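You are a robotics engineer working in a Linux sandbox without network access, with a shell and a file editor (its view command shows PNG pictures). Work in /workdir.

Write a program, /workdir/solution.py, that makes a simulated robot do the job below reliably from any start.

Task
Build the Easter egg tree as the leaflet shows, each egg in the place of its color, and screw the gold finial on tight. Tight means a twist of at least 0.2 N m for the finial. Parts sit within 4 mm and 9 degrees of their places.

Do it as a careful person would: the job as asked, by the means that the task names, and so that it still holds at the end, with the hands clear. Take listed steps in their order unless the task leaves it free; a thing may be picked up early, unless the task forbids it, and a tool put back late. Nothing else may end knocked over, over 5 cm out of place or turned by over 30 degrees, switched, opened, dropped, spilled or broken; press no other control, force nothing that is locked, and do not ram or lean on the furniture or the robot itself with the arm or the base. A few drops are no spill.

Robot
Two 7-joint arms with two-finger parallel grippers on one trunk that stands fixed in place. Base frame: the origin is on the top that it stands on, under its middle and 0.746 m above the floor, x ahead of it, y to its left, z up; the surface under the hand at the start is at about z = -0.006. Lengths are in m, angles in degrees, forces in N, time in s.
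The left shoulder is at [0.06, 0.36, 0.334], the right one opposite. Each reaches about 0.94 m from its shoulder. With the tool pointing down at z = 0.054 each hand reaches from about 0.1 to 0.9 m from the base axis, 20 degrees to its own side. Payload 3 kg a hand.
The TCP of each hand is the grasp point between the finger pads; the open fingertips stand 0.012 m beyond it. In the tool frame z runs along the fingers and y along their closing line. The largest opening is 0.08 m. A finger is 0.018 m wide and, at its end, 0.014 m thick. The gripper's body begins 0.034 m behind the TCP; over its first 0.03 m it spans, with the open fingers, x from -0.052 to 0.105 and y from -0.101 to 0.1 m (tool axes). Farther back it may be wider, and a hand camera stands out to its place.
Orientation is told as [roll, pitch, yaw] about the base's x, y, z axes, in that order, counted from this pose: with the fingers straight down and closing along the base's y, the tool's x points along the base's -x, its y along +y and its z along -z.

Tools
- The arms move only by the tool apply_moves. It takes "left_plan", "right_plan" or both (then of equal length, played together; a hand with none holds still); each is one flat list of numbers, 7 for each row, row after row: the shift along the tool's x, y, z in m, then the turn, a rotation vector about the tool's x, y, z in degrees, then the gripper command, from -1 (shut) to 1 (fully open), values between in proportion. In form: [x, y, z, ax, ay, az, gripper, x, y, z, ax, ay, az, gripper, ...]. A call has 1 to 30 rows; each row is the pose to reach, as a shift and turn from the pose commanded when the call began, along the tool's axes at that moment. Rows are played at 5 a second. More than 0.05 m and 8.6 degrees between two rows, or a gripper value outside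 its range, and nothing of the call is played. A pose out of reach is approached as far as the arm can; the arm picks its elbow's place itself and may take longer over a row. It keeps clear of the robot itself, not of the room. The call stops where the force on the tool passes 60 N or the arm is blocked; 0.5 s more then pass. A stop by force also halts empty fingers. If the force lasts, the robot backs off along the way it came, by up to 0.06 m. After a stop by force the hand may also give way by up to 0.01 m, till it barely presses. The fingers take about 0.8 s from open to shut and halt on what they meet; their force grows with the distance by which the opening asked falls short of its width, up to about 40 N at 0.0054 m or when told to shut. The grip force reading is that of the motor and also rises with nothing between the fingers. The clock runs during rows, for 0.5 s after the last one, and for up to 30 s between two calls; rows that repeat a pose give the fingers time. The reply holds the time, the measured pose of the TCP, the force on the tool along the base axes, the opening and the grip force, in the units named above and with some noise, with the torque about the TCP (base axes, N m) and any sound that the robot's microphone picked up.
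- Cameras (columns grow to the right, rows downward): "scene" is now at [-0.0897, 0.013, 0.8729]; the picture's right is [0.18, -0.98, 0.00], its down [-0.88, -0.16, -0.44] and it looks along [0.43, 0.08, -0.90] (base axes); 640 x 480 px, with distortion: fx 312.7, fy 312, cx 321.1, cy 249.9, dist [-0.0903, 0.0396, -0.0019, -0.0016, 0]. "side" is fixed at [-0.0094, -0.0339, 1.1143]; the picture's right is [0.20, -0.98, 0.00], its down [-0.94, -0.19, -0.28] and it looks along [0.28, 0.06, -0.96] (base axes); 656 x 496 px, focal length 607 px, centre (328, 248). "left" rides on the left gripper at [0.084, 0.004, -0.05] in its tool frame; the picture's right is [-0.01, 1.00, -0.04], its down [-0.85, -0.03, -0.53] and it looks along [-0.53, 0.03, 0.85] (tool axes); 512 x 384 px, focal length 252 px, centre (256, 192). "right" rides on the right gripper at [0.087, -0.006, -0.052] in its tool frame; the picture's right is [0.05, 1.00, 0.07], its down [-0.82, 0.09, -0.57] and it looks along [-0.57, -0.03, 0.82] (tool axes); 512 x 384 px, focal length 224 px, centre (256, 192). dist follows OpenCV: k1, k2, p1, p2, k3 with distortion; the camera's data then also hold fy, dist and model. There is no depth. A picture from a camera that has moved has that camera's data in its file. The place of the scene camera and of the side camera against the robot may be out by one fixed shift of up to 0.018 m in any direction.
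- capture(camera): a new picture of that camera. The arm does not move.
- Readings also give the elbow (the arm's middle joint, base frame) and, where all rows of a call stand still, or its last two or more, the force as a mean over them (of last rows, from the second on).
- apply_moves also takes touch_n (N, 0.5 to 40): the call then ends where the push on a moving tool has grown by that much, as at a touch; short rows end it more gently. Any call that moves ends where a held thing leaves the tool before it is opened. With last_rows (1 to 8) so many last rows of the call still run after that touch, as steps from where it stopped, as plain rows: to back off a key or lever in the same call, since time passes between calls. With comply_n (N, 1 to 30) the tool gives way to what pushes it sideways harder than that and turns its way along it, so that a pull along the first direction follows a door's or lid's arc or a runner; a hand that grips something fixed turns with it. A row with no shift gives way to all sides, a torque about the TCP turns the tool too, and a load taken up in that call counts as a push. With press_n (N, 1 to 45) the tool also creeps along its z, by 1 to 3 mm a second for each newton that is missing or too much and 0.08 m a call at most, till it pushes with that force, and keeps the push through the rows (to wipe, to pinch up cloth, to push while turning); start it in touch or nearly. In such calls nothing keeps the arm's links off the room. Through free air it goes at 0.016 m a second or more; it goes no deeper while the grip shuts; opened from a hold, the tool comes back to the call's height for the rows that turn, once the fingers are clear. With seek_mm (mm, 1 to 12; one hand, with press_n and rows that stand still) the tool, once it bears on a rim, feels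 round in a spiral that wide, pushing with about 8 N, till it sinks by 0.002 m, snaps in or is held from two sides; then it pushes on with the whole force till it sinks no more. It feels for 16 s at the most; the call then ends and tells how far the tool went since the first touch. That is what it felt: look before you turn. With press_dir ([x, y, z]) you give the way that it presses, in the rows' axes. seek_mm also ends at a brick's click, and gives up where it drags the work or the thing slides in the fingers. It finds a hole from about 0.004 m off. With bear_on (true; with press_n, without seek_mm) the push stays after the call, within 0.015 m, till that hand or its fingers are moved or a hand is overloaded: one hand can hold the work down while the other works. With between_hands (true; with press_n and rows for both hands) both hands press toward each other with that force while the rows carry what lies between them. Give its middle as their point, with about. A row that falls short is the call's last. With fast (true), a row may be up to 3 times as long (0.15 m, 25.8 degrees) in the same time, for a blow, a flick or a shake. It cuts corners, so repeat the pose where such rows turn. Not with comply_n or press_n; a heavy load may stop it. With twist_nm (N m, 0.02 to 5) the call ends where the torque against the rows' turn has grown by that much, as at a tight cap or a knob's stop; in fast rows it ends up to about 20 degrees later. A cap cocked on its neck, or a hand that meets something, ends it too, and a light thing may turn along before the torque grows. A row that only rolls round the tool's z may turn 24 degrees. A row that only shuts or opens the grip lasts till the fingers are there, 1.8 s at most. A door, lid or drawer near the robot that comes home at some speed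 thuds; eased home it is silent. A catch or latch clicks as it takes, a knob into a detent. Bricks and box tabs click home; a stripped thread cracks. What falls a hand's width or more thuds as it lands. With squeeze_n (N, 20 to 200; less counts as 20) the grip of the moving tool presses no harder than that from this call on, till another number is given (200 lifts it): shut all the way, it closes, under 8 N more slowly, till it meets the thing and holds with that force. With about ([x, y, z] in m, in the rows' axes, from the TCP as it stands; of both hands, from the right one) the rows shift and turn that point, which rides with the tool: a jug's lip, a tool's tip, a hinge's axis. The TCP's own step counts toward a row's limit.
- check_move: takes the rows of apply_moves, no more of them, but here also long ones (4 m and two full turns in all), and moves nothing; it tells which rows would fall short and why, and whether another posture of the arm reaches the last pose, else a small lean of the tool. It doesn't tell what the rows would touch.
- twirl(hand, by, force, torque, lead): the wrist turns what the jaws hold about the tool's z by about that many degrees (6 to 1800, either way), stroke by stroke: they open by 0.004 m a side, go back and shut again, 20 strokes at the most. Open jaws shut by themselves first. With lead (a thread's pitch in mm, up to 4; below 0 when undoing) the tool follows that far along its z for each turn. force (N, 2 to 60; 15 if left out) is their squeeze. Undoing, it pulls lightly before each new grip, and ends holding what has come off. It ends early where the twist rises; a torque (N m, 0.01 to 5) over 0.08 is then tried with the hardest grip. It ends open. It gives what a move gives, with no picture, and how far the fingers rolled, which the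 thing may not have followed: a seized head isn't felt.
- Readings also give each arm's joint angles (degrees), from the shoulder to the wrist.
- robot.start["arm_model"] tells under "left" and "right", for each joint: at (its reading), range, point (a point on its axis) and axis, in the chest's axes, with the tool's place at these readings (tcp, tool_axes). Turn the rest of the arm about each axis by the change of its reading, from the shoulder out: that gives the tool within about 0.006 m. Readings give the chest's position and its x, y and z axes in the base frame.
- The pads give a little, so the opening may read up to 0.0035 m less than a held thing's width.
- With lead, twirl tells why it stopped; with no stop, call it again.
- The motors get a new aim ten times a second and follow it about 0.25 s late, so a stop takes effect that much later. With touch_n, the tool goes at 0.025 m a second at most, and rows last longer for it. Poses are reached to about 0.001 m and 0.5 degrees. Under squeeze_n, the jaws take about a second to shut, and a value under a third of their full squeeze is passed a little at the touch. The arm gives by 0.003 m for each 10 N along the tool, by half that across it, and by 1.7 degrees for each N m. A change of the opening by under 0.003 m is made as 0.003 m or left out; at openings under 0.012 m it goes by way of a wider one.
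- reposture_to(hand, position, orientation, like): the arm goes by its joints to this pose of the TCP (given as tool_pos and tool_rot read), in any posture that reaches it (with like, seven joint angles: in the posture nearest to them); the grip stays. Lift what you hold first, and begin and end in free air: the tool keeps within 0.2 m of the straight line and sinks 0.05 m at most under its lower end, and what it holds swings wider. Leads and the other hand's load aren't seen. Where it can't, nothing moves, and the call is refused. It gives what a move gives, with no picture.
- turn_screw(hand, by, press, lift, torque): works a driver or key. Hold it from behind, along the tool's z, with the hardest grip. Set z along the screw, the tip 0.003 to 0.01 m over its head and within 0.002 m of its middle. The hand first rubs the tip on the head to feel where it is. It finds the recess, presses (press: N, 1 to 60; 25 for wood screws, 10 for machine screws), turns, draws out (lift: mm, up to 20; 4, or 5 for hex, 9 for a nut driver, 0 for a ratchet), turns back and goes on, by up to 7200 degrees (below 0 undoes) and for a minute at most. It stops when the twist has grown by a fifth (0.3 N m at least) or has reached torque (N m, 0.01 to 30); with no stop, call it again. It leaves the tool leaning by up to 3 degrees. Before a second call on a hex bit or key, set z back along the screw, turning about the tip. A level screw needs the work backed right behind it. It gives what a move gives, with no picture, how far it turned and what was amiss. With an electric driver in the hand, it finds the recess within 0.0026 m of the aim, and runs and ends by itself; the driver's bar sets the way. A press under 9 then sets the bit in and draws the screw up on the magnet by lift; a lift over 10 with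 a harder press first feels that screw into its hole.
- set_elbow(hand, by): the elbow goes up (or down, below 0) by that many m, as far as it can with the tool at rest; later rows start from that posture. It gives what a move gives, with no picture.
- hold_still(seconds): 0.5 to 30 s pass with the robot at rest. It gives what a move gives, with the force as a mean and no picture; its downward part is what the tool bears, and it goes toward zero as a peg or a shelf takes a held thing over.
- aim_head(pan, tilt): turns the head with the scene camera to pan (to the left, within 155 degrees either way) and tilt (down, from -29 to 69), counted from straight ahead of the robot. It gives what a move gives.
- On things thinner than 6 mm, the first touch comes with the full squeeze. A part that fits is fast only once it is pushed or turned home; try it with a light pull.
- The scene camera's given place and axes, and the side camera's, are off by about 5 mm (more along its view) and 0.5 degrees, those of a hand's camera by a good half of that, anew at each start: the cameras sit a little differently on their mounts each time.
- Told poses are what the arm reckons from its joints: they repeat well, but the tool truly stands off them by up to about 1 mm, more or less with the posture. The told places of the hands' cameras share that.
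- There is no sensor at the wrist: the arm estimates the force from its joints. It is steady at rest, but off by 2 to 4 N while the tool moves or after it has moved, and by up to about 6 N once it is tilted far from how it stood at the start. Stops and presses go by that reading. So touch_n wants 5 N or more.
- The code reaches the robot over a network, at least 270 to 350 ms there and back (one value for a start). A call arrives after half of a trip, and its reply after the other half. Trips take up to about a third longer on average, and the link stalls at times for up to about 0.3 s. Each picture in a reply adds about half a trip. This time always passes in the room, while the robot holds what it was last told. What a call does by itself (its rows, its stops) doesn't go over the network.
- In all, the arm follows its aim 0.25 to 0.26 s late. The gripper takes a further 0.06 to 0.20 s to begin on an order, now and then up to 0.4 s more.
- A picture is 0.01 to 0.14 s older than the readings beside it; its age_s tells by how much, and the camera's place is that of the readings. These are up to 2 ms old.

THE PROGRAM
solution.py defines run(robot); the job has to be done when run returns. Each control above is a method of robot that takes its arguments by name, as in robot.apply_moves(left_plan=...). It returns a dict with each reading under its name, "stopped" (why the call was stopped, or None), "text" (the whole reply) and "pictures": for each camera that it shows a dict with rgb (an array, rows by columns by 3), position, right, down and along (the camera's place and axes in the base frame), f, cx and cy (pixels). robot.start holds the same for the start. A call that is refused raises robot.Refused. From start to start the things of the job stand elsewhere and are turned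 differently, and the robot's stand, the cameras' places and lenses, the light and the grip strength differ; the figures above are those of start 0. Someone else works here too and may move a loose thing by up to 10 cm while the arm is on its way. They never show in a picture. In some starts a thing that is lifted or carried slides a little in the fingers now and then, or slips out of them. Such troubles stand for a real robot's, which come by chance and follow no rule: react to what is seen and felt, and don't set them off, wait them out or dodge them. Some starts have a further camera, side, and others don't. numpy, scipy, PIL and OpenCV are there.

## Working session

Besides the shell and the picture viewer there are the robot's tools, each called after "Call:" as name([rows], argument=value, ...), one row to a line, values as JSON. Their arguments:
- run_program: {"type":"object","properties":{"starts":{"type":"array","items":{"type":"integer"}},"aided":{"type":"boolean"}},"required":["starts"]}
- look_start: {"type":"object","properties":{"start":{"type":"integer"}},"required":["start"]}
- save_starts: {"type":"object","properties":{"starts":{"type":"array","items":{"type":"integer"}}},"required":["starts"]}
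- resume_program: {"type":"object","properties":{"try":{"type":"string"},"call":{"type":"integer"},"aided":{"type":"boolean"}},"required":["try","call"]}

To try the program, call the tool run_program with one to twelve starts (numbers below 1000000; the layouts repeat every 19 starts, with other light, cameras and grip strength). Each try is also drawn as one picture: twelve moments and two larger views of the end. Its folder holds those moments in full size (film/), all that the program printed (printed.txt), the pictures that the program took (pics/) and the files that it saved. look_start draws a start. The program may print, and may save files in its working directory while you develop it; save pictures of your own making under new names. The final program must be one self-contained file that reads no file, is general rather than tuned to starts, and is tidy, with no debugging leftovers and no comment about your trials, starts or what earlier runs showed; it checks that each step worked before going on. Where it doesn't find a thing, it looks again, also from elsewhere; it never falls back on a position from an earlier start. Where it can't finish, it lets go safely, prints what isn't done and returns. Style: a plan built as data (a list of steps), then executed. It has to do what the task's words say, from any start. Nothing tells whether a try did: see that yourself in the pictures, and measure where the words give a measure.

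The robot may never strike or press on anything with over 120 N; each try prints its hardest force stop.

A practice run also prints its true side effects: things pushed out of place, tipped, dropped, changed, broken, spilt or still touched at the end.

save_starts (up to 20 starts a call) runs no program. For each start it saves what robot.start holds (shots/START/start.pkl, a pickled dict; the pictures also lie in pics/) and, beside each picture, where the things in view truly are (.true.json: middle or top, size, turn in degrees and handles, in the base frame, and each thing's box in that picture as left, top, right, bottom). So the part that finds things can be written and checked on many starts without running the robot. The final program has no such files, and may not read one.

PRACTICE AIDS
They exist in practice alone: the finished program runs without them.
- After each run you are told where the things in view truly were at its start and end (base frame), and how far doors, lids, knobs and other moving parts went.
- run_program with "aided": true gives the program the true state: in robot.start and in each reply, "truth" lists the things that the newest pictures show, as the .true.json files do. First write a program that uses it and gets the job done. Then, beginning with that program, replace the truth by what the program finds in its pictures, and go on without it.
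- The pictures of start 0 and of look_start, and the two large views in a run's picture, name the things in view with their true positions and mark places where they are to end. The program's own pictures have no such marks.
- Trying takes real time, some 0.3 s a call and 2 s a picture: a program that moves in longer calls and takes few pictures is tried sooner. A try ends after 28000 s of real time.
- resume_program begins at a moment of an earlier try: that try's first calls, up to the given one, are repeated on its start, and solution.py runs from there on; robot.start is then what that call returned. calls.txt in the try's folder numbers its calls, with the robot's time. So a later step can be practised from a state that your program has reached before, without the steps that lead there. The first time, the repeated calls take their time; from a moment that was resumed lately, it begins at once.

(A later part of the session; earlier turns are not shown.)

```bash
cd /workdir && cat /tmp/a.txt | tail -60 && ls src dev && wc -l src/*.py
```

```text
2 78s calls 298 short 0 {'aside': 3, 'worst': [('f', 6.3), ('e', 7.0)], 'grope': [(3, 0)], 'held': 3.4} ['To screw the finial on tight: the finial cannot be put down as it sits in the hand.']
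6 108s calls 310 short 0 {'aside': 3, 'worst': [('b', 15.5), ('e', 9.8), ('e', 8.4)], 'grope': [(5, 4), (None, 12), (3, 1)], 'held': 4.1} []
9 90s calls 280 short 0 {'aside': 4, 'worst': [('e', 9.1)], 'held': 4.2} ['To set the yellow egg on the shortest branch: the yellow egg cannot be put down as it sits in the hand.', 'To set the yellow egg on the shortest branch: there is no room to set the yellow egg down.', "[('yellow egg', [0.017, -0.42, 0.008], 13, np.False_)]", 'To set the green egg on the shortest branch: there is no room to set the yellow egg down.', "[('green egg', [-0.04, -0.337, 0.016], -85, np.False_)]", 'To look the tree over: there is no room to set the yellow egg down.', '[]', 'To come clear: there is no room to set the yellow egg down.']
11 57s calls 214 short 0 {'aside': 5, 'worst': [('e', 6.6)], 'grope': [(3, 1)], 'held': 3.3} ['To set the blue egg on the longest branch: the blue egg cannot be put down as it sits in the hand.', 'To set the blue egg on the longest branch: there is no room to set the blue egg down.', "[('blue egg', [0.138, -0.199, 0.008], 0, np.True_), ('blue egg', [0.035, -0.292, 0.016], 62, np.False_)]", 'To set the pink egg on the longest branch: there is no room to set the blue egg down.', "[('pink egg', [-0.268, 0.085, 0.008], 0, np.True_), ('pink egg', [-0.268, -0.17, 0.008], 0, np.True_)]", 'To set the green egg on the long branch: there is no room to set the blue egg down.', "[('green egg', [0.062, -0.204, 0.015], 0, np.True_), ('green egg', [0.088, -0.309, 0.015], 0, np.True_)]", 'To set the yellow egg on the long branch: there is no room to set the blue egg down.', "[('yellow egg', [-0.104, -0.239, 0.015], 0, np.True_), ('yellow egg', [0.114, -0.288, 0.015], 0, np.True_)]", 'To set the pink egg on the short branch: there is no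 room to set the blue egg down.', 'To set the blue egg on the short branch: there is no room to set the blue egg down.', 'To set the yellow egg on the shortest branch: there is no room to set the blue egg down.', 'To set the green egg on the shortest branch: there is no room to set the blue egg down.', 'To look the tree over: there is no room to set the blue egg down.', '[]', 'To come clear: there is no room to set the blue egg down.']
14 114s calls 323 short 0 {'aside': 4, 'worst': [('f', 6.2)], 'held': 3.4} []
16 43s calls 24 short 0 {'aside': 3, 'worst': []} ['To clear the ground round the stand: the blue egg cannot be put down as it sits in the hand.', 'To clear the ground round the stand: the yellow egg cannot be put down as it sits in the hand.', '[]', 'To thread on the longest branch: there is no room to set the yellow egg down.', "[('longest branch', [-0.102, 0.24, 0.017], 0, np.True_)]", 'To come clear: there is no room to set the yellow egg down.']
17 69s calls 328 short 0 {'aside': 4, 'worst': [('e', 8.1)], 'grope': [(3, 0), (5, 3), (3, 1), (4, 0)], 'held': 3.2} []
18 90s calls 322 short 0 {'aside': 4, 'worst': [('e', 7.9), ('f', 6.8), ('e', 7.0)], 'grope': [(3, 1)], 'held': 3.8} []
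19 149s calls 350 short 0 {'aside': 5, 'worst': [('e', 7.9), ('b', 9.8), ('f', 6.1), ('e', 6.3)], 'grope': [(2, 0), (3, 2), (None, 11), (3, 0), (None, 12), (4, 5)], 'held': 3.7} []
20 134s calls 271 short 0 {'aside': 4, 'worst': [('f', 7.4)], 'grope': [(2, 0), (5, 1)], 'held': 3.6} ['To set the blue egg on the short branch: the blue egg cannot be put down as it sits in the hand.', 'To set the blue egg on the short branch: there is no room to set the blue egg down.', "[('blue egg', [0.051, -0.327, 0.016], -25, np.False_)]", 'To set the yellow egg on the shortest branch: there is no room to set the blue egg down.', "[('yellow egg', [0.082, -0.409, 0.008], 11, np.False_)]", 'To set the green egg on the shortest branch: there is no room to set the blue egg down.', "[('green egg', [0.064, -0.275, 0.015], 0, np.True_)]", 'To look the tree over: there is no room to set the blue egg down.', '[]', 'To come clear: there is no room to set the blue egg down.']
21 60s calls 307 short 0 {'aside': 3, 'worst': [('e', 7.3), ('f', 10.6), ('e', 7.6), ('e', 11.3)], 'grope': [(3, 0), (3, 1)], 'held': 3.5} []
22 76s calls 269 short 0 {'aside': 6, 'worst': [('f', 6.3)], 'held': 3.6} ['To screw the finial on tight: the finial cannot be put down as it sits in the hand.', 'To set the pink egg on the short branch: the pink egg cannot be put down as it sits in the hand.', 'To set the pink egg on the short branch: there is no room to set the pink egg down.', "[('pink egg', [0.105, -0.306, 0.016], -77, np.False_)]", 'To set the blue egg on the short branch: there is no room to set the pink egg down.', "[('blue egg', [-0.051, -0.372, 0.015], 0, np.True_)]", 'To set the yellow egg on the shortest branch: there is no room to set the pink egg down.', "[('yellow egg', [-0.224, -0.065, 0.008], 0, np.True_)]",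 'To set the green egg on the shortest branch: there is no room to set the pink egg down.', "[('green egg', [0.154, -0.299, 0.008], 0, np.True_)]", 'To look the tree over: there is no room to set the pink egg down.', '[]', 'To come clear: there is no room to set the pink egg down.']
23 99s calls 263 short 0 {'aside': 4, 'worst': [('f', 6.5)], 'grope': [(2, 0), (4, 1), (4, 3)], 'held': 3.7} ['To set the pink egg on the short branch: the pink egg cannot be put down as it sits in the hand.', 'To set the pink egg on the short branch: there is no room to set the pink egg down.', "[('pink egg', [0.09, -0.184, 0.016], -90, np.False_)]", 'To set the blue egg on the short branch: there is no room to set the pink egg down.', "[('blue egg', [0.06, -0.262, 0.016], -94, np.False_)]", 'To set the yellow egg on the shortest branch: there is no room to set the pink egg down.', "[('yellow egg', [-0.089, -0.185, 0.016], -91, np.False_)]", 'To set the green egg on the shortest branch: there is no room to set the pink egg down.', "[('green egg', [-0.239, -0.05, 0.008], 0, np.True_)]", 'To look the tree over: there is no room to set the pink egg down.', '[]', 'To come clear: there is no room to set the pink egg down.']
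24 82s calls 340 short 0 {'aside': 5, 'worst': [('e', 6.9)], 'grope': [(2, 0), (4, 0), (3, 0)], 'held': 3.9} []
25 136s calls 337 short 0 {'aside': 4, 'worst': [('f', 9.4), ('e', 7.6)], 'grope': [(4, 1), (9, 2), (None, 11), (3, 2), (None, 9), (8, 4)], 'held': 4.3} []
26 63s calls 325 short 0 {'aside': 4, 'worst': [('f', 6.4)], 'grope': [(5, 1)], 'held': 4.3} []
27 140s calls 307 short 0 {'aside': 6, 'worst': [('f', 7.4), ('e', 7.5)], 'grope': [(3, 1), (4, 1), (5, 1), (None, 16), (3, 1)], 'held': 3.5} ['To clear the ground round the stand: the pink egg cannot be put down as it sits in the hand.', 'To set the blue egg on the short branch: the blue egg cannot be put down as it sits in the hand.', 'To set the blue egg on the short branch: there is no room to set the blue egg down.', "[('blue egg', [-0.088, -0.424, 0.008], 164, np.False_)]", 'To set the yellow egg on the shortest branch: there is no room to set the blue egg down.', "[('yellow egg', [-0.08, -0.182, 0.016], 0, np.True_)]", 'To set the green egg on the shortest branch: there is no room to set the blue egg down.', "[('green egg', [-0.229, 0.091, 0.008], 0, np.True_)]", 'To look the tree over: there is no room to set the blue egg down.', '[]', 'To come clear: there is no room to set the blue egg down.']
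28 114s calls 322 short 0 {'aside': 4, 'worst': [('e', 6.7)], 'held': 3.2} []
29 80s calls 328 short 0 {'aside': 5, 'worst': [('e', 6.5)], 'grope': [(4, 0)], 'held': 3.7} ['To set the green egg on the shortest branch: the green egg cannot be put down as it sits in the hand.']
30 126s calls 350 short 0 {'aside': 5, 'worst': [('f', 8.0), ('e', 6.0)], 'grope': [(4, 1)], 'held': 4.2} []
31 94s calls 180 short 0 {'aside': 4, 'worst': [('f', 13.1)], 'grope': [(4, 0), (3, 4), (None, 9), (None, 9), (None, 9), (None, 9), (None, 9), (None, 9)]} ['To screw the finial on tight: no clear way for the right arm.', "[('finial', [-0.15, -0.185, 0.018], 0, np.True_)]", 'To come clear: no clear way for the right arm.']
32 180s calls 185 short 0 {'aside': 4, 'worst': [('f', 14.2)], 'grope': [(2, 0), (6, 1), (None, 11), (7, 7), (None, 11), (None, 11), (None, 11), (None, 11), (None, 9), (None, 9)]} ['To screw the finial on tight: no clear way for the right arm.', "[('finial', [-0.223, -0.11, 0.009], 0, np.True_)]", 'To come clear: no clear way for the right arm.']
33 63s calls 334 short 0 {'aside': 7, 'worst': [('f', 6.0), ('e', 7.7)], 'grope': [(5, 0)], 'held': 3.7} ['To screw the finial on tight: the finial cannot be put down as it sits in the hand.', 'To set the blue egg on the short branch: the blue egg cannot be put down as it sits in the hand.']
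dev:
base0.py
build.sh
cal0.pkl
cal0.py
collect.py
debug.py
dims.py
ed.py
exp1.py
exp2.py
exp3.py
exp4.py
exp5.py
exp6.py
exp7.py
explib.py
f2.py
fake.py
lg.sh
mont.py
off.py
reach.py
spy.py
st.py
sum.sh
t1.py
t2.py
t3.py
t4.py
t5.py
t6.py
t7.py
util.py

src:
p0_head.py
p1_arm.py
p2_picture.py
p3_shapes.py
p4_fit.py
p5_bench.py
p6_eyes.py
p7_hands.py
p8_job.py
   134 src/p0_head.py
   547 src/p1_arm.py
   166 src/p2_picture.py
   152 src/p3_shapes.py
   132 src/p4_fit.py
   266 src/p5_bench.py
   178 src/p6_eyes.py
   421 src/p7_hands.py
   273 src/p8_job.py
  2269 total
```

```bash
cd /workdir && cat dev/sum.sh dev/lg.sh && dev/sum.sh 025 | head -150
```

```text
#!/bin/sh
for d in runs/$1*; do echo $d; awk '/^[0-9]+ /{n=$1} /PRINT|==== (done|FAIL)|REFUSED|heard|Error/{print n": "$0}' $d/log.txt | sed 's/, /,/g; s/==== //' | cut -c1-${2:-170}; done
#!/bin/sh
# usage: lg.sh run from_call to_call  (all lines between)
awk -v a=$2 -v b=$3 '/^[0-9]+ /{n=$1} n>=a && n<=b' runs/$1*/log.txt | sed 's/, /,/g' | cut -c1-${4:-200}
runs/025_start0
326: REFUSED reposture_to it found no way there; nothing moved {'hand': 'right','position': [0.213,-0.044,0.146],'orientation': [-18.131,22.859,-175.532],'like': [35.131,
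341: 341 674.6 repos r [0.3006,-0.2755,0.1939] [-22.6,23.5,37.1] F [0.8,-0.1,-2.8] -0.07 w 0.0437 [23,-27,12,167,-21,62,5] ['heard: thud']
345: PRINT To screw the finial on tight: something nearby is not where it was.
551: PRINT To screw the finial on tight: the right arm did not arrive: it fell short.
762: PRINT To screw the finial on tight: the finial does not run down its thread.
975: PRINT To screw the finial on tight: the finial does not run down its thread.
1183: PRINT To screw the finial on tight: the finial does not run down its thread.
1395: PRINT To screw the finial on tight: the right arm did not arrive: it fell short.
1395: FAILED screw the finial on tight 6260s 
1409: PRINT Not done: screw the finial on tight; set the blue egg on the longest branch; set the pink egg on the longest branch; set the green egg on the long branch; set
1410: PRINT wall 6280 robot 6234 calls 1410 rss 297
```

```bash
cd /workdir && cat src/p0_head.py src/p1_arm.py
```

```text
"""Builds the Easter egg tree that the leaflet shows."""
import functools
import itertools
from contextlib import contextmanager
from dataclasses import dataclass, field

import cv2
import numpy as np
from scipy.interpolate import CubicSpline
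from scipy.optimize import least_squares, linear_sum_assignment
from scipy.sparse.csgraph import dijkstra
from scipy.spatial.distance import cdist
from scipy.spatial.transform import Rotation

MM = 0.001
EX, EY, EZ = np.eye(3)
SIDES = ("left", "right")


class Trouble(Exception):
    """A step did not work as it was meant to."""


# ---------------------------------------------------------------- geometry

def unit(v):
    return np.asarray(v, float) / (length(v)[..., None] + 1e-12)


def length(v):
    return np.sqrt(np.einsum("...i,...i->...", v, v))


def turn(axis, degrees):
    return Rotation.from_rotvec(unit(axis) * np.radians(degrees)).as_matrix()


def rotvec(matrix):
    return Rotation.from_matrix(matrix).as_rotvec()


def angle_between(a, b):
    return float(np.degrees(np.arccos(np.clip(unit(a) @ unit(b), -1, 1))))


def swing(a, b):
    """The smallest rotation that takes direction a to direction b."""
    axis = np.cross(a, b)
    if length(axis) < 1e-9:
        axis = np.cross(a, EX if abs(unit(a)[0]) < 0.9 else EY)
    return turn(axis, angle_between(a, b))


def heading(v):
    return float(np.degrees(np.arctan2(v[1], v[0])))


def level(degrees):
    """The horizontal direction with this heading."""
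    return turn(EZ, degrees)[:, 0]


def wrap(degrees, period=360.0):
    return (degrees + period / 2) % period - period / 2


class Pose:
    """A rigid placement: the axes as the columns of R, and the origin p."""

    def __init__(self, R=None, p=(0, 0, 0)):
        self.R = np.eye(3) if R is None else np.asarray(R, float)
        self.p = np.array(p, float)

    def __matmul__(self, other):
        return Pose(self.R @ other.R, self.R @ other.p + self.p)

    def __call__(self, points):
        return np.asarray(points, float) @ self.R.T + self.p

    def local(self, points):
        return (np.asarray(points, float) - self.p) @ self.R

    def shifted(self, by):
        return Pose(self.R, self.p + by)

    def nudged(self, six):
        """Shifted and turned along its own axes (m, then radians)."""
        return self @ Pose(Rotation.from_rotvec(six[3:6]).as_matrix(), six[:3])

    def turned_about(self, point, rotation):
        return Pose(rotation @ self.R, point + rotation @ (self.p - point))

    def angle_to(self, other):
        return float(np.degrees(length(rotvec(self.R.T @ other.R))))

    def toward(self, other, share):
        step = self.inv @ other
        return self.nudged(np.r_[step.p, rotvec(step.R)] * share)

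    @property
    def inv(self):
        return Pose(self.R.T, -self.R.T @ self.p)

    @property
    def x(self):
        return self.R[:, 0]

    @property
    def y(self):
        return self.R[:, 1]

    @property
    def z(self):
        return self.R[:, 2]


DOWN = np.diag([-1.0, 1.0, -1.0])


def tool_axes(yaw, tilt=0.0):
    """Fingers down, the camera looking along yaw; a positive tilt raises the camera."""
    return turn(EZ, yaw) @ turn(EY, tilt) @ DOWN


def told_tool(reply, side):
    angles = reply[side + "_tool_rot"]
    return Pose(Rotation.from_euler("xyz", angles, degrees=True).as_matrix() @ DOWN, reply[side + "_tool_pos"])


def told_camera(data):
    axes = np.stack([data["right"], data["down"], data["along"]], 1)
    return Pose(Rotation.from_matrix(axes).as_matrix(), data["position"])


# ---------------------------------------------------------------- obstacles

def chain(a, b, radius, spacing=None):
    """Balls (x, y, z, radius) strung from a to b."""
    a, b = np.asarray(a, float), np.asarray(b, float)
    count = int(np.ceil(length(b - a) / (spacing or radius))) + 1
    return np.c_[np.linspace(a, b, count), np.full(count, radius)]


def placed(pose, balls):
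    return np.c_[pose(balls[:, :3]), balls[:, 3]]


class Box:
    SIGNS = np.array(list(itertools.product((-1, 1), repeat=3)))

    def __init__(self, low, high, pose=None):
        pose = (pose or Pose()) @ Pose(p=np.add(low, high) / 2)
        half = np.abs(np.subtract(high, low)) / 2
        self.corners = pose(self.SIGNS * half)
        self.slabs = np.column_stack([pose.R.T, pose.p @ pose.R, half])


def box_gap(boxes, points):
    """Distance of each point from the nearest of the boxes."""
    slabs = np.vstack([np.zeros((0, 5))] + [box.slabs for box in boxes])
    flat = points.reshape(-1, 3)
    over = (np.abs(slabs[:, :3] @ flat.T - slabs[:, 3:4]) - slabs[:, 4:]).reshape(len(boxes), 3, len(flat))
    gaps = np.sqrt((np.maximum(over, 0) ** 2).sum(1)) + np.minimum(over.max(1), 0)
    return gaps.min(0, initial=1).reshape(points.shape[:-1])


NO_BALLS = np.zeros((0, 4))


class Obstacles:
    def __init__(self, boxes=(), balls=()):
        self.boxes = list(boxes)
        self.balls = np.vstack([NO_BALLS, *balls])

    def __add__(self, other):
        return Obstacles(self.boxes + other.boxes, [self.balls, other.balls])

    def near(self, points, reach):
        flat = points.reshape(-1, 3)
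        span = reach + self.balls[:, 3:]
        return self.balls[((self.balls[:, :3] > flat.min(0) - span) & (self.balls[:, :3] < flat.max(0) + span)).all(1)]

    def gap(self, points, reach=0.15):
        """Distance of each point from the nearest obstacle."""
        gap, balls = box_gap(self.boxes, points), self.near(points, reach)
        if len(balls):
            apart = cdist(balls[:, :3], points.reshape(-1, 3))
            apart -= balls[:, 3:]
            gap = np.minimum(gap, apart.min(0).reshape(gap.shape))
        return gap


# ---------------------------------------------------------------- the robot's shape

def about(axis, angles):
    """Rotations about the y (1) or z (2) axis, one for each angle."""
    i, j = (2, 0) if axis == 1 else (0, 1)
    R = np.zeros((len(angles), 3, 3))
    R[:, axis, axis] = 1
    R[:, i, i] = R[:, j, j] = np.cos(angles)
    R[:, j, i] = np.sin(angles)
    R[:, i, j] = -R[:, j, i]
    return R


class Linkage:
    """One arm's kinematics and bulk. The left arm is the right one's mirror image."""

    CAPSULES = (  # link, one end, other end, radius; in the axes of the link
        (0, (0, -0.075, 0), (0, 0.075, 0), 0.058),
        (1, (0, 0, 0.05), (0, 0, 0.27), 0.062),
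        (2, (0, -0.056, 0), (0, 0.056, 0), 0.058),
        (2, (-0.05, -0.03, 0.04), (-0.0825, 0, 0.17), 0.06),
        (3, (0, 0.04, -0.2), (0, 0.085, -0.12), 0.042),
        (3, (0, 0.088, -0.09), (0, 0.085, -0.04), 0.046),
        (3, (0, 0, 0), (0, 0.08, 0), 0.053),
        (4, (-0.088, 0, -0.038), (-0.088, 0, 0.07), 0.048),
    )
    SHOULDER_BALLS, WRIST_BALLS = 6, 7

    def __init__(self, start, side):
        model = start["arm_model"][side]
        points = np.array(model["point"])
        self.mirror = np.diag([1.0, 1.0 if side == "right" else -1.0, 1.0])
        self.low, self.high = np.radians(model["range"]).T
        self.shoulder = points[0] + start["chest position"]
        self.upper = length(points[2] - points[1])
        self.crank = length(points[3] - points[2])
        self.fore = np.sqrt(length(points[4] - points[3]) ** 2 - self.crank ** 2)
        reach = np.array(model["tcp"]) - points[4]
        along = abs(reach @ unit(model["axis"][6]))
        self.wrist_to_tool = np.array([-np.sqrt(reach @ reach - along ** 2), 0, along])
        self.bulk = [(link, chain(a, b, radius, 0.045)) for link, a, b, radius in self.CAPSULES]
        self.radii = np.concatenate([balls[:, 3] for _, balls in self.bulk])
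        self.owners = np.concatenate([np.full(len(balls), link) for link, balls in self.bulk])
        foot = self.shoulder * [1, 1, 0]
        self.column = np.vstack([chain(foot, self.shoulder, 0.062, 0.03), chain(foot, foot + 0.06 * EZ, 0.076, 0.03),
                                 chain(foot + [-0.04, 0, 0.03], foot + [-0.08, 0, 0.03], 0.095)])

    def links(self, q):
        """Axes and origins of the links and the tool, for the right arm and from its shoulder."""
        q = np.atleast_2d(q)
        zero = np.zeros((len(q), 3))
        first = about(2, q[:, 0])
        upper = first @ about(1, q[:, 1]) @ about(2, q[:, 2])
        elbow = upper @ [self.crank, 0, self.upper]
        lower = upper @ about(1, q[:, 3])
        wrist = elbow + lower @ [-self.crank, 0, self.fore]
        fore = lower @ about(2, q[:, 4])
        last = fore @ about(1, q[:, 5])
        return [(first, zero), (upper, zero), (lower, elbow), (fore, wrist), (last, wrist),
                (last @ about(2, q[:, 6]), wrist + last @ self.wrist_to_tool)]

    def tools(self, q):
        R, p = self.links(q)[-1]
        return self.mirror @ R @ self.mirror, p @ self.mirror + self.shoulder

    def tool(self, q):
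        R, p = self.tools(q)
        return Pose(R[0], p[0])

    def centres(self, q):
        links = self.links(q)
        found = [links[k][1][:, None] + balls[:, :3] @ links[k][0].transpose(0, 2, 1) for k, balls in self.bulk]
        return np.concatenate(found, 1) @ self.mirror + self.shoulder

    def fold_gap(self, centres):
        """Room between the shoulder and the forearm."""
        shoulder, forearm = self.owners == 0, self.owners >= 3
        apart = length(centres[:, shoulder, None] - centres[:, None, forearm])
        return (apart - self.radii[shoulder, None] - self.radii[forearm]).min((1, 2))

    def slack(self, q):
        """Degrees left to the nearest joint limit."""
        return np.degrees(np.minimum(q - self.low, self.high - q).min(-1))

    def solutions(self, pose):
        """All postures that reach a pose, sampled along the last joint."""
        q7 = np.tile(np.arange(self.low[6], self.high[6], np.radians(0.75)), 2)
        last = self.mirror @ pose.R @ self.mirror @ about(2, -q7)
        wrist = (pose.p - self.shoulder) @ self.mirror - last @ self.wrist_to_tool
        a, b = np.hypot(self.upper, self.crank), np.hypot(self.fore, self.crank)
        with np.errstate(invalid="ignore", divide="ignore"):
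            q4 = np.arccos(((wrist ** 2).sum(1) - a * a - b * b) / (2 * a * b))
            q4 += np.arctan2(self.crank, self.upper) + np.arctan2(self.crank, self.fore)
            u = -(about(1, -q4) @ [self.crank, 0, self.upper] + [-self.crank, 0, self.fore])
            v = -np.einsum("nji,nj->ni", last, wrist)
            spread = np.arccos(u[:, 2] / np.hypot(v[:, 0], v[:, 2])) * np.repeat([1, -1], len(q7) // 2)
        q6 = wrap(np.arctan2(-v[:, 0], v[:, 2]) + spread, 2 * np.pi)
        q5 = np.arctan2(0, u[:, 0]) - np.arctan2(v[:, 1], v[:, 0] * np.cos(q6) + v[:, 2] * np.sin(q6))
        upper = last @ about(1, -q6) @ about(2, -q5) @ about(1, -q4)
        found = []
        for sign in (1, -1):
            q1 = np.arctan2(sign * upper[:, 1, 2], sign * upper[:, 0, 2])
            q2 = sign * np.arccos(np.clip(upper[:, 2, 2], -1, 1))
            q3 = np.arctan2(sign * upper[:, 2, 1], -sign * upper[:, 2, 0])
            found.append(np.stack([q1, q2, q3, q4, wrap(q5, 2 * np.pi), q6, q7], 1))
        q = np.vstack(found)
        q = q[np.isfinite(q).all(1)]
        return q[self.slack(q) > 1.5]

    def follow(self, q, pose):
        """The postures that least joint motion leads to from each q, and whether they get there."""
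        R, p = self.mirror @ pose.R @ self.mirror, (pose.p - self.shoulder) @ self.mirror
        for _ in range(4):
            first, upper, lower, fore, last, tool = self.links(q)
            error = np.c_[p - tool[1], 0.5 * np.cross(tool[0], R[None], axis=1).sum(2)]
            axes = np.stack([first[0][..., 2], first[0][..., 1], upper[0][..., 2], lower[0][..., 1],
                             fore[0][..., 2], fore[0][..., 1], last[0][..., 2]], 1)
            pivots = np.stack([first[1]] * 3 + [lower[1], fore[1], fore[1], tool[1]], 1)
            JT = np.concatenate([np.cross(axes, tool[1][:, None] - pivots), axes], 2)
            q = q + (JT @ np.linalg.solve(JT.transpose(0, 2, 1) @ JT + 1e-5 * np.eye(6), error[..., None]))[..., 0]
        return q, np.abs(error).max(1) < 1e-3


class Hand:
    """The gripper with its camera, as boxes in the tool's axes."""

    def __init__(self, camera, side):
        root, cube = np.array([0.022, 0, -0.088]), camera([0, 0, -0.014])
        grip_side = 1 if side == "right" else -1
        self.body = [
            Box((-0.022, -0.103, -0.1), (0.022, 0.103, -0.034)),
            Box((-0.053, -0.019, -0.082), (-0.02, 0.019, -0.044)),
            Box((-0.034, -0.034, -0.11), (0.034, 0.034, -0.08)),
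            Box((-0.026, 0, -0.15), (0.026, 0.1 * grip_side, -0.1)),
            Box((-0.016, -0.016, -0.03), (0.016, 0.016, 0.001), camera),
            Box((-0.007, -0.007, 0), (0.007, 0.007, length(cube - root)), Pose(swing(EZ, cube - root), root)),
        ]
        self.balls = np.vstack([chain((0, -0.08, -0.065), (0, 0.08, -0.065), 0.045), chain((-0.035, 0, -0.062), cube, 0.028),
                                chain((0, -0.04, -0.01), (0, 0.04, -0.01), 0.03)])

    @staticmethod
    @functools.cache
    def fingers(opening):
        shapes = ((0.009, 0, 0.0145, -0.007, 0.012), (0.009, 0.003, 0.02, -0.017, -0.007),
                  (0.0105, 0.009, 0.028, -0.034, -0.017))
        return [Box((-wide, sign * (opening / 2 + inner), back), (wide, sign * (opening / 2 + outer), front))
                for wide, inner, outer, back, front in shapes for sign in (-1, 1)]

    @staticmethod
    def gap(boxes, R, p, obstacles, reach):
        """Clearance of these boxes at each of the tool's poses."""
        corners = np.vstack([box.corners for box in boxes])
        gap = box_gap(obstacles.boxes, p[:, None] + corners @ R.transpose(0, 2, 1)).min(1)
        balls = obstacles.near(p, reach)
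        offsets = balls[:, :3] - p[:, None]
        pose, ball = np.nonzero(length(offsets) - balls[:, 3] < reach)
        if len(pose):
            local = np.einsum("nj,nji->ni", offsets[pose, ball], R[pose])
            np.minimum.at(gap, pose, box_gap(boxes, local) - balls[ball, 3])
        return gap

    def body_gap(self, R, p, obstacles):
        return self.gap(self.body, R, p, obstacles, 0.21)

    def finger_gap(self, R, p, obstacles, opening):
        return self.gap(self.fingers(opening), R, p, obstacles, 0.12)


def stacked(poses):
    return np.array([pose.R for pose in poses]), np.array([pose.p for pose in poses])


def densify(poses, step=0.02, degrees=8.0):
    dense = [poses[0]]
    for a, b in zip(poses, poses[1:]):
        count = max(1, int(np.ceil(max(length(b.p - a.p) / step, a.angle_to(b) / degrees))))
        dense += [a.toward(b, k / count) for k in range(1, count + 1)]
    return dense


# ---------------------------------------------------------------- one arm in motion

FULL_OPENING = 0.08
TRUNK = np.vstack([chain((0, 0, -0.01), (0, 0, 0.03), 0.054, 0.01), chain((-0.01, 0, 0.05), (-0.01, 0, 0.3), 0.05, 0.02),
                   chain((-0.02, 0, 0.3), (-0.12, 0, 0.9), 0.06, 0.04)])


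class Arm:
    """Plans one arm's ways clear of the room, and plays them."""

    def __init__(self, robot, side):
        self.robot, self.side, self.sign = robot, side, 1 if side == "left" else -1
        self.linkage = Linkage(robot.start, side)
        self.told_mount = told_tool(robot.start, side).inv @ told_camera(robot.start["pictures"][side])
        self.mount = self.told_mount
        self.hand = Hand(self.mount, side)
        self.other = None
        self.surroundings = Obstacles
        self.load = NO_BALLS
        self.rest = np.radians([-8 if side == "left" else 6, -30, 0, 148, 0, 62, 0])
        self.parked = self.staying = False
        self.trail = []
        self.read(robot.start)
        self.aim = self.tool
        self.grip = self.width

    # -- readings

    def read(self, reply):
        self.reply = reply
        self.tool = told_tool(reply, self.side)
        self.q = np.radians(reply[self.side + "_joint angles"])
        self.width = reply[self.side + "_grip_width"]
        self.force = np.array(reply[self.side + "_contact_force"])

    def bulk(self):
        """Balls round the arm where it is to be while the other one works."""
        q = self.q if self.staying else self.rest
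        return np.vstack([np.c_[self.linkage.centres(q)[0], self.linkage.radii], self.linkage.column,
                          placed(self.linkage.tool(q), np.vstack([self.hand.balls, self.load]))])

    # -- planning

    def robot_obstacles(self):
        return Obstacles(balls=[TRUNK, self.other.bulk() + [0, 0, 0, 0.015]])

    def arm_gap(self, q, obstacles):
        centres, radii = self.linkage.centres(q), self.linkage.radii
        first, last = Linkage.SHOULDER_BALLS, -Linkage.WRIST_BALLS
        gap = ((obstacles + self.robot_obstacles()).gap(centres[:, first:]) - radii[first:]).min(1)
        own = Obstacles(balls=[self.linkage.column]).gap(centres[:, last:]) - radii[last:]
        return np.minimum.reduce([gap, own.min(1) + 0.015, self.linkage.fold_gap(centres)])

    def hand_gaps(self, R, p, obstacles, opening, load=NO_BALLS):
        """Clearances of the hand's body, its fingers and its load, at each of the tool's poses."""
        obstacles = obstacles + self.robot_obstacles() + Obstacles(balls=[self.linkage.column])
        carried = np.ones(len(p))
        if len(load):
            carried = (obstacles.gap(p[:, None] + load[:, :3] @ R.transpose(0, 2, 1), 0.06) - load[:, 3]).min(1)
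        return np.c_[self.hand.body_gap(R, p, obstacles), self.hand.finger_gap(R, p, obstacles, opening), carried]

    def awkwardness(self, q):
        degrees = np.degrees(q)
        cramped = np.maximum(0, 1 - self.linkage.slack(q) / 12) + np.maximum(0, degrees[:, 5] - 125) / 8
        twisted = (degrees[:, 2] / 90) ** 2 + (degrees[:, 4] / 140) ** 2 + ((degrees[:, 0] - 25) / 150) ** 2
        return 2 * cramped + twisted + 0.1 * np.abs(q - self.q).max(1)

    def postures(self, pose, count=8):
        """A varied handful of the least awkward postures for a pose."""
        q = self.linkage.solutions(pose)
        q = q[np.argsort(self.awkwardness(q))]
        chosen = []
        while len(q) and len(chosen) < count:
            chosen.append(q[0])
            q = q[np.abs(q - q[0]).max(1) > np.radians(20)]
        return np.array(chosen).reshape(-1, 7)

    def posture_for(self, poses, obstacles):
        """(cost, posture at the first pose) from which the arm can go through all poses, or None."""
        first = self.postures(poses[0])
        if not len(first):
            return None
        q, fine, trail = first, np.ones(len(first), bool), [first]
        for pose in densify(poses, 0.05, 15)[1:]:
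            q, arrived = self.linkage.follow(q, pose)
            fine &= arrived & (self.linkage.slack(q) > 1.5)
            trail.append(q)
        if not fine.any():
            return None
        trail = np.array(trail)[:, fine]
        gap = self.arm_gap(trail.reshape(-1, 7), obstacles).reshape(len(trail), -1).min(0)
        cost = self.awkwardness(trail.reshape(-1, 7)).reshape(len(trail), -1).max(0) + np.maximum(0, 0.05 - gap) * 40
        cost[gap < 0.012] = np.inf
        best = np.argmin(cost)
        return (cost[best], trail[0, best]) if np.isfinite(cost[best]) else None

    def gaps(self, q, obstacles):
        """Clearances of the arm, the hand's body, the fingers and the load, in each posture."""
        hand = self.hand_gaps(*self.linkage.tools(q), obstacles, self.width, self.load)
        return np.c_[self.arm_gap(q, obstacles), hand]

    # -- moving

    def travel(self, goal):
        """Goes to a posture through free air; the other arm makes room first."""
        if not self.other.staying:
            self.other.park()
        self.parked = False
        for q in Route(self, goal, self.surroundings()).find():
            self.trail = self.trail[-8:] + [q]
            self.sweep_to(q)

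    def park(self):
        if not self.parked:
            stayed, self.other.staying = self.other.staying, True
            try:
                self.travel(self.rest)
            finally:
                self.other.staying = stayed
            self.parked = True

    def sweep_to(self, goal, depth=0):
        """One straight move of the joints, halved where the robot would stray from it or refuse it."""
        places = self.linkage.tools(np.linspace(self.q, goal, 15))[1]
        strays = length(places - np.linspace(places[0], places[-1], 15)).max() > 0.13
        dips = places[:, 2].min() < places[[0, -1], 2].min() - 0.03
        if depth >= 3 or not (strays or dips):
            pose = self.linkage.tool(goal)
            angles = Rotation.from_matrix(pose.R @ DOWN).as_euler("xyz", degrees=True)
            try:
                self.read(self.robot.reposture_to(hand=self.side, position=pose.p.tolist(), orientation=angles.tolist(),
                                                  like=np.degrees(goal).tolist()))
                return self.arrive(pose)
            except self.robot.Refused as refusal:
                if depth >= 3:
                    raise Trouble(f"the {self.side} arm would not go: {refusal}") from None
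        for part in ((self.q + goal) / 2, goal):
            self.sweep_to(part, depth + 1)

    def arrive(self, pose):
        self.check_load()
        if self.reply["stopped"] or length(self.tool.p - pose.p) > 4 * MM or self.tool.angle_to(pose) > 2:
            self.aim = self.tool
            raise Trouble(f"the {self.side} arm did not arrive: {self.reply['stopped'] or 'it fell short'}")
        self.aim = pose

    def play(self, poses, **options):
        """Plays one row for each pose; tells whether the call was stopped."""
        command = float(np.clip(2 * self.grip / FULL_OPENING - 1, -1, 1))
        for k in range(0, len(poses), 30):
            steps = [self.aim.inv @ pose for pose in poses[k:k + 30]]
            rows = np.array([[*step.p, *np.degrees(rotvec(step.R)), command] for step in steps]).round(7)
            rows[:, 5] = np.unwrap(rows[:, 5], period=360)
            try:
                self.read(self.robot.apply_moves(**{self.side + "_plan": rows.ravel().tolist()}, **options))
            except self.robot.Refused as refusal:
                raise Trouble(f"the {self.side} arm would not move: {refusal}") from None
            self.aim = self.tool if self.reply["stopped"] else poses[k:k + 30][-1]
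            self.check_load()
            if self.reply["stopped"]:
                return True
        return False

    def check_load(self):
        if len(self.load) and self.width < 7 * MM:
            self.load, self.aim = NO_BALLS, self.tool
            raise Trouble(f"the part has left the {self.side} hand")

    def move(self, *poses, step=0.03):
        """Straight moves of the tool through free air."""
        self.play(densify([self.aim, *poses], step)[1:])
        self.arrive(poses[-1])

    def trim(self, pose):
        """Makes up for what the tool is still short of a pose."""
        for _ in range(2):
            if length(pose.p - self.tool.p) > 0.35 * MM or self.tool.angle_to(pose) > 0.6:
                self.play([self.aim @ self.tool.inv @ pose])

    def feel(self, goal, touch=6.0, step=0.005):
        """A slow straight move that ends at a touch; tells whether it did. A touch counts when it repeats."""
        for attempt in range(5):
            before = self.tool.p
            if not self.play(densify([self.aim, goal], step, 3)[1:], touch_n=touch):
                return False
            if attempt and length(self.tool.p - before) < 1.2 * MM:
                break
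        return True

    def open_to(self, width):
        self.grip = width
        self.play([self.aim])

    def shut(self, squeeze):
        self.grip = 0.0
        self.play([self.aim], squeeze_n=squeeze)

    def roll_room(self, sense):
        """By how many degrees the wrist can still roll clockwise (1) or back (-1)."""
        limit = self.linkage.high[6] if sense != self.sign else self.linkage.low[6]
        return max(np.degrees(abs(limit - self.q[6])) - 35, 1)

    def roll(self, centre, degrees, advance=0.0, pace=20.0, **options):
        """Rolls the tool about its own direction through a centre; gives the degrees that it has rolled."""
        start, before = self.aim, self.q[6]
        shares = np.linspace(0, 1, int(np.ceil(abs(degrees) / pace)) + 1)[1:]
        poses = [start.turned_about(centre, turn(start.z, share * degrees)).shifted(share * advance * start.z) for share in shares]
        return -self.sign * np.degrees(self.q[6] - before) if self.play(poses, **options) else degrees

    def twist(self, readings):
        """The torque against a clockwise roll, as the mean of so many readings at rest."""
        torques = [self.reply[self.side + "_wrist_torque"]]
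        for _ in range(readings - 1):
            self.read(self.robot.hold_still(seconds=0.5))
            torques.append(self.reply[self.side + "_wrist_torque"])
        return -np.mean(torques, axis=0) @ self.tool.z


class Route:
    """Finds postures to pass through, by straight moves of the joints, from an arm's present posture to a goal."""

    WANTED = np.array([0.03, 0.022, 0.022, 0.018])  # clearances of the arm, the hand's body, the fingers and the load
    CHECKS = np.array([28, 28, 24, 24, 10, 12, 7])  # for each radian of each joint

    def __init__(self, arm, goal, obstacles):
        self.arm, self.linkage, self.obstacles, self.ends = arm, arm.linkage, obstacles, np.array([arm.q, goal])
        self.at_ends, self.caution = arm.gaps(self.ends, obstacles) - 2 * MM, 1.0

    def find(self):
        for self.caution in 1.0, 0.4:
            postures = [self.ends[1]] if self.passable(*self.ends) else self.by_stopovers() or self.by_groping()
            if postures:
                return postures
        raise Trouble(f"no clear way for the {self.arm.side} arm")

    def clear(self, q):
        """Which postures have room enough; less will do near ends that are tight themselves."""
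        away = np.abs(q[:, None] - self.ends).max(2)
        needed = np.minimum(self.caution * self.WANTED, (self.at_ends + self.caution * 0.03 * away[..., None]).min(1))
        return (self.arm.gaps(q, self.obstacles) >= needed).all(1)

    def line(self, a, b):
        return np.linspace(a, b, int(np.abs(b - a) @ self.CHECKS) + 3)

    def passable(self, a, b):
        q = self.line(a, b)
        return self.clear(q[2::5]).all() and self.clear(q).all()

    def stopovers(self):
        """Postures that the arm has come by, and others above and between the ends."""
        found = list(self.arm.trail)
        for q in np.linspace(*self.ends, 5):
            pose = self.linkage.tool(q)
            for shift in ((0, 0, 0.05), (0, 0, 0.12), (-0.07, 0, 0.05), (0.06, 0, 0.1), (-0.09, 0, -0.04),
                          (0, 0, 0.29 - pose.p[2]), -0.08 * pose.z):
                options = self.linkage.solutions(pose.shifted(shift))
                if len(options):
                    found.append(options[np.argmin(length(options - q))])
            found += [np.r_[np.radians([swung, -25, 0, 143, 0, 62]), q[6]] for swung in (10, 40)]
        return np.array(found)

    def by_stopovers(self):
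        extra = self.stopovers()
        nodes = np.vstack([self.ends, extra[self.clear(extra)]])
        places, proven = self.linkage.tools(nodes)[1], set()
        cost = np.abs(nodes[:, None] - nodes).max(2) + 3 * length(places[:, None] - places) + 0.3
        for _ in range(150):
            _, before = dijkstra(cost, indices=0, return_predecessors=True)
            if before[1] < 0:
                break
            path = [1]
            while path[0]:
                path.insert(0, int(before[path[0]]))
            for edge in zip(path, path[1:]):
                if edge not in proven and not self.passable(nodes[edge[0]], nodes[edge[1]]):
                    cost[edge] = cost[edge[::-1]] = 0
                    break
                proven.add(edge)
            else:
                return list(nodes[path[1:]])
        return None

    def by_groping(self):
        """Grows trails of clear moves from both ends till two of them meet."""
        low = np.maximum(self.ends.min(0) - 0.8, self.linkage.low + 0.05)
        high = np.minimum(self.ends.max(0) + 0.8, self.linkage.high - 0.05)
        trails = [[[end]] for end in self.ends]
        for k, target in enumerate(np.random.default_rng(0).uniform(low, high, (2500, 7))):
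            if self.grow(trails[k % 2], target, 14) and self.grow(trails[1 - k % 2], trails[k % 2][-1][-1], None):
                out, back = trails[0][-1], trails[1][-1]
                if np.allclose(out[-1], back[-1]):
                    return self.shortened(out + back[-2::-1])
        return None

    def grow(self, trails, target, steps):
        """Extends the nearest trail toward a target; tells whether it got anywhere."""
        trail = trails[np.argmin(np.abs([trail[-1] for trail in trails] - target) @ self.CHECKS)]
        q = self.line(trail[-1], target)[1:steps]
        free = np.cumprod(self.clear(q)).sum()
        if free:
            trails.append(trail + [q[free - 1]])
        return free > 0

    def shortened(self, trail):
        postures = []
        while len(trail) > 1:
            trail = trail[next(k for k in range(len(trail) - 1, 0, -1) if k == 1 or self.passable(trail[0], trail[k])):]
            postures.append(trail[0])
        return postures
```

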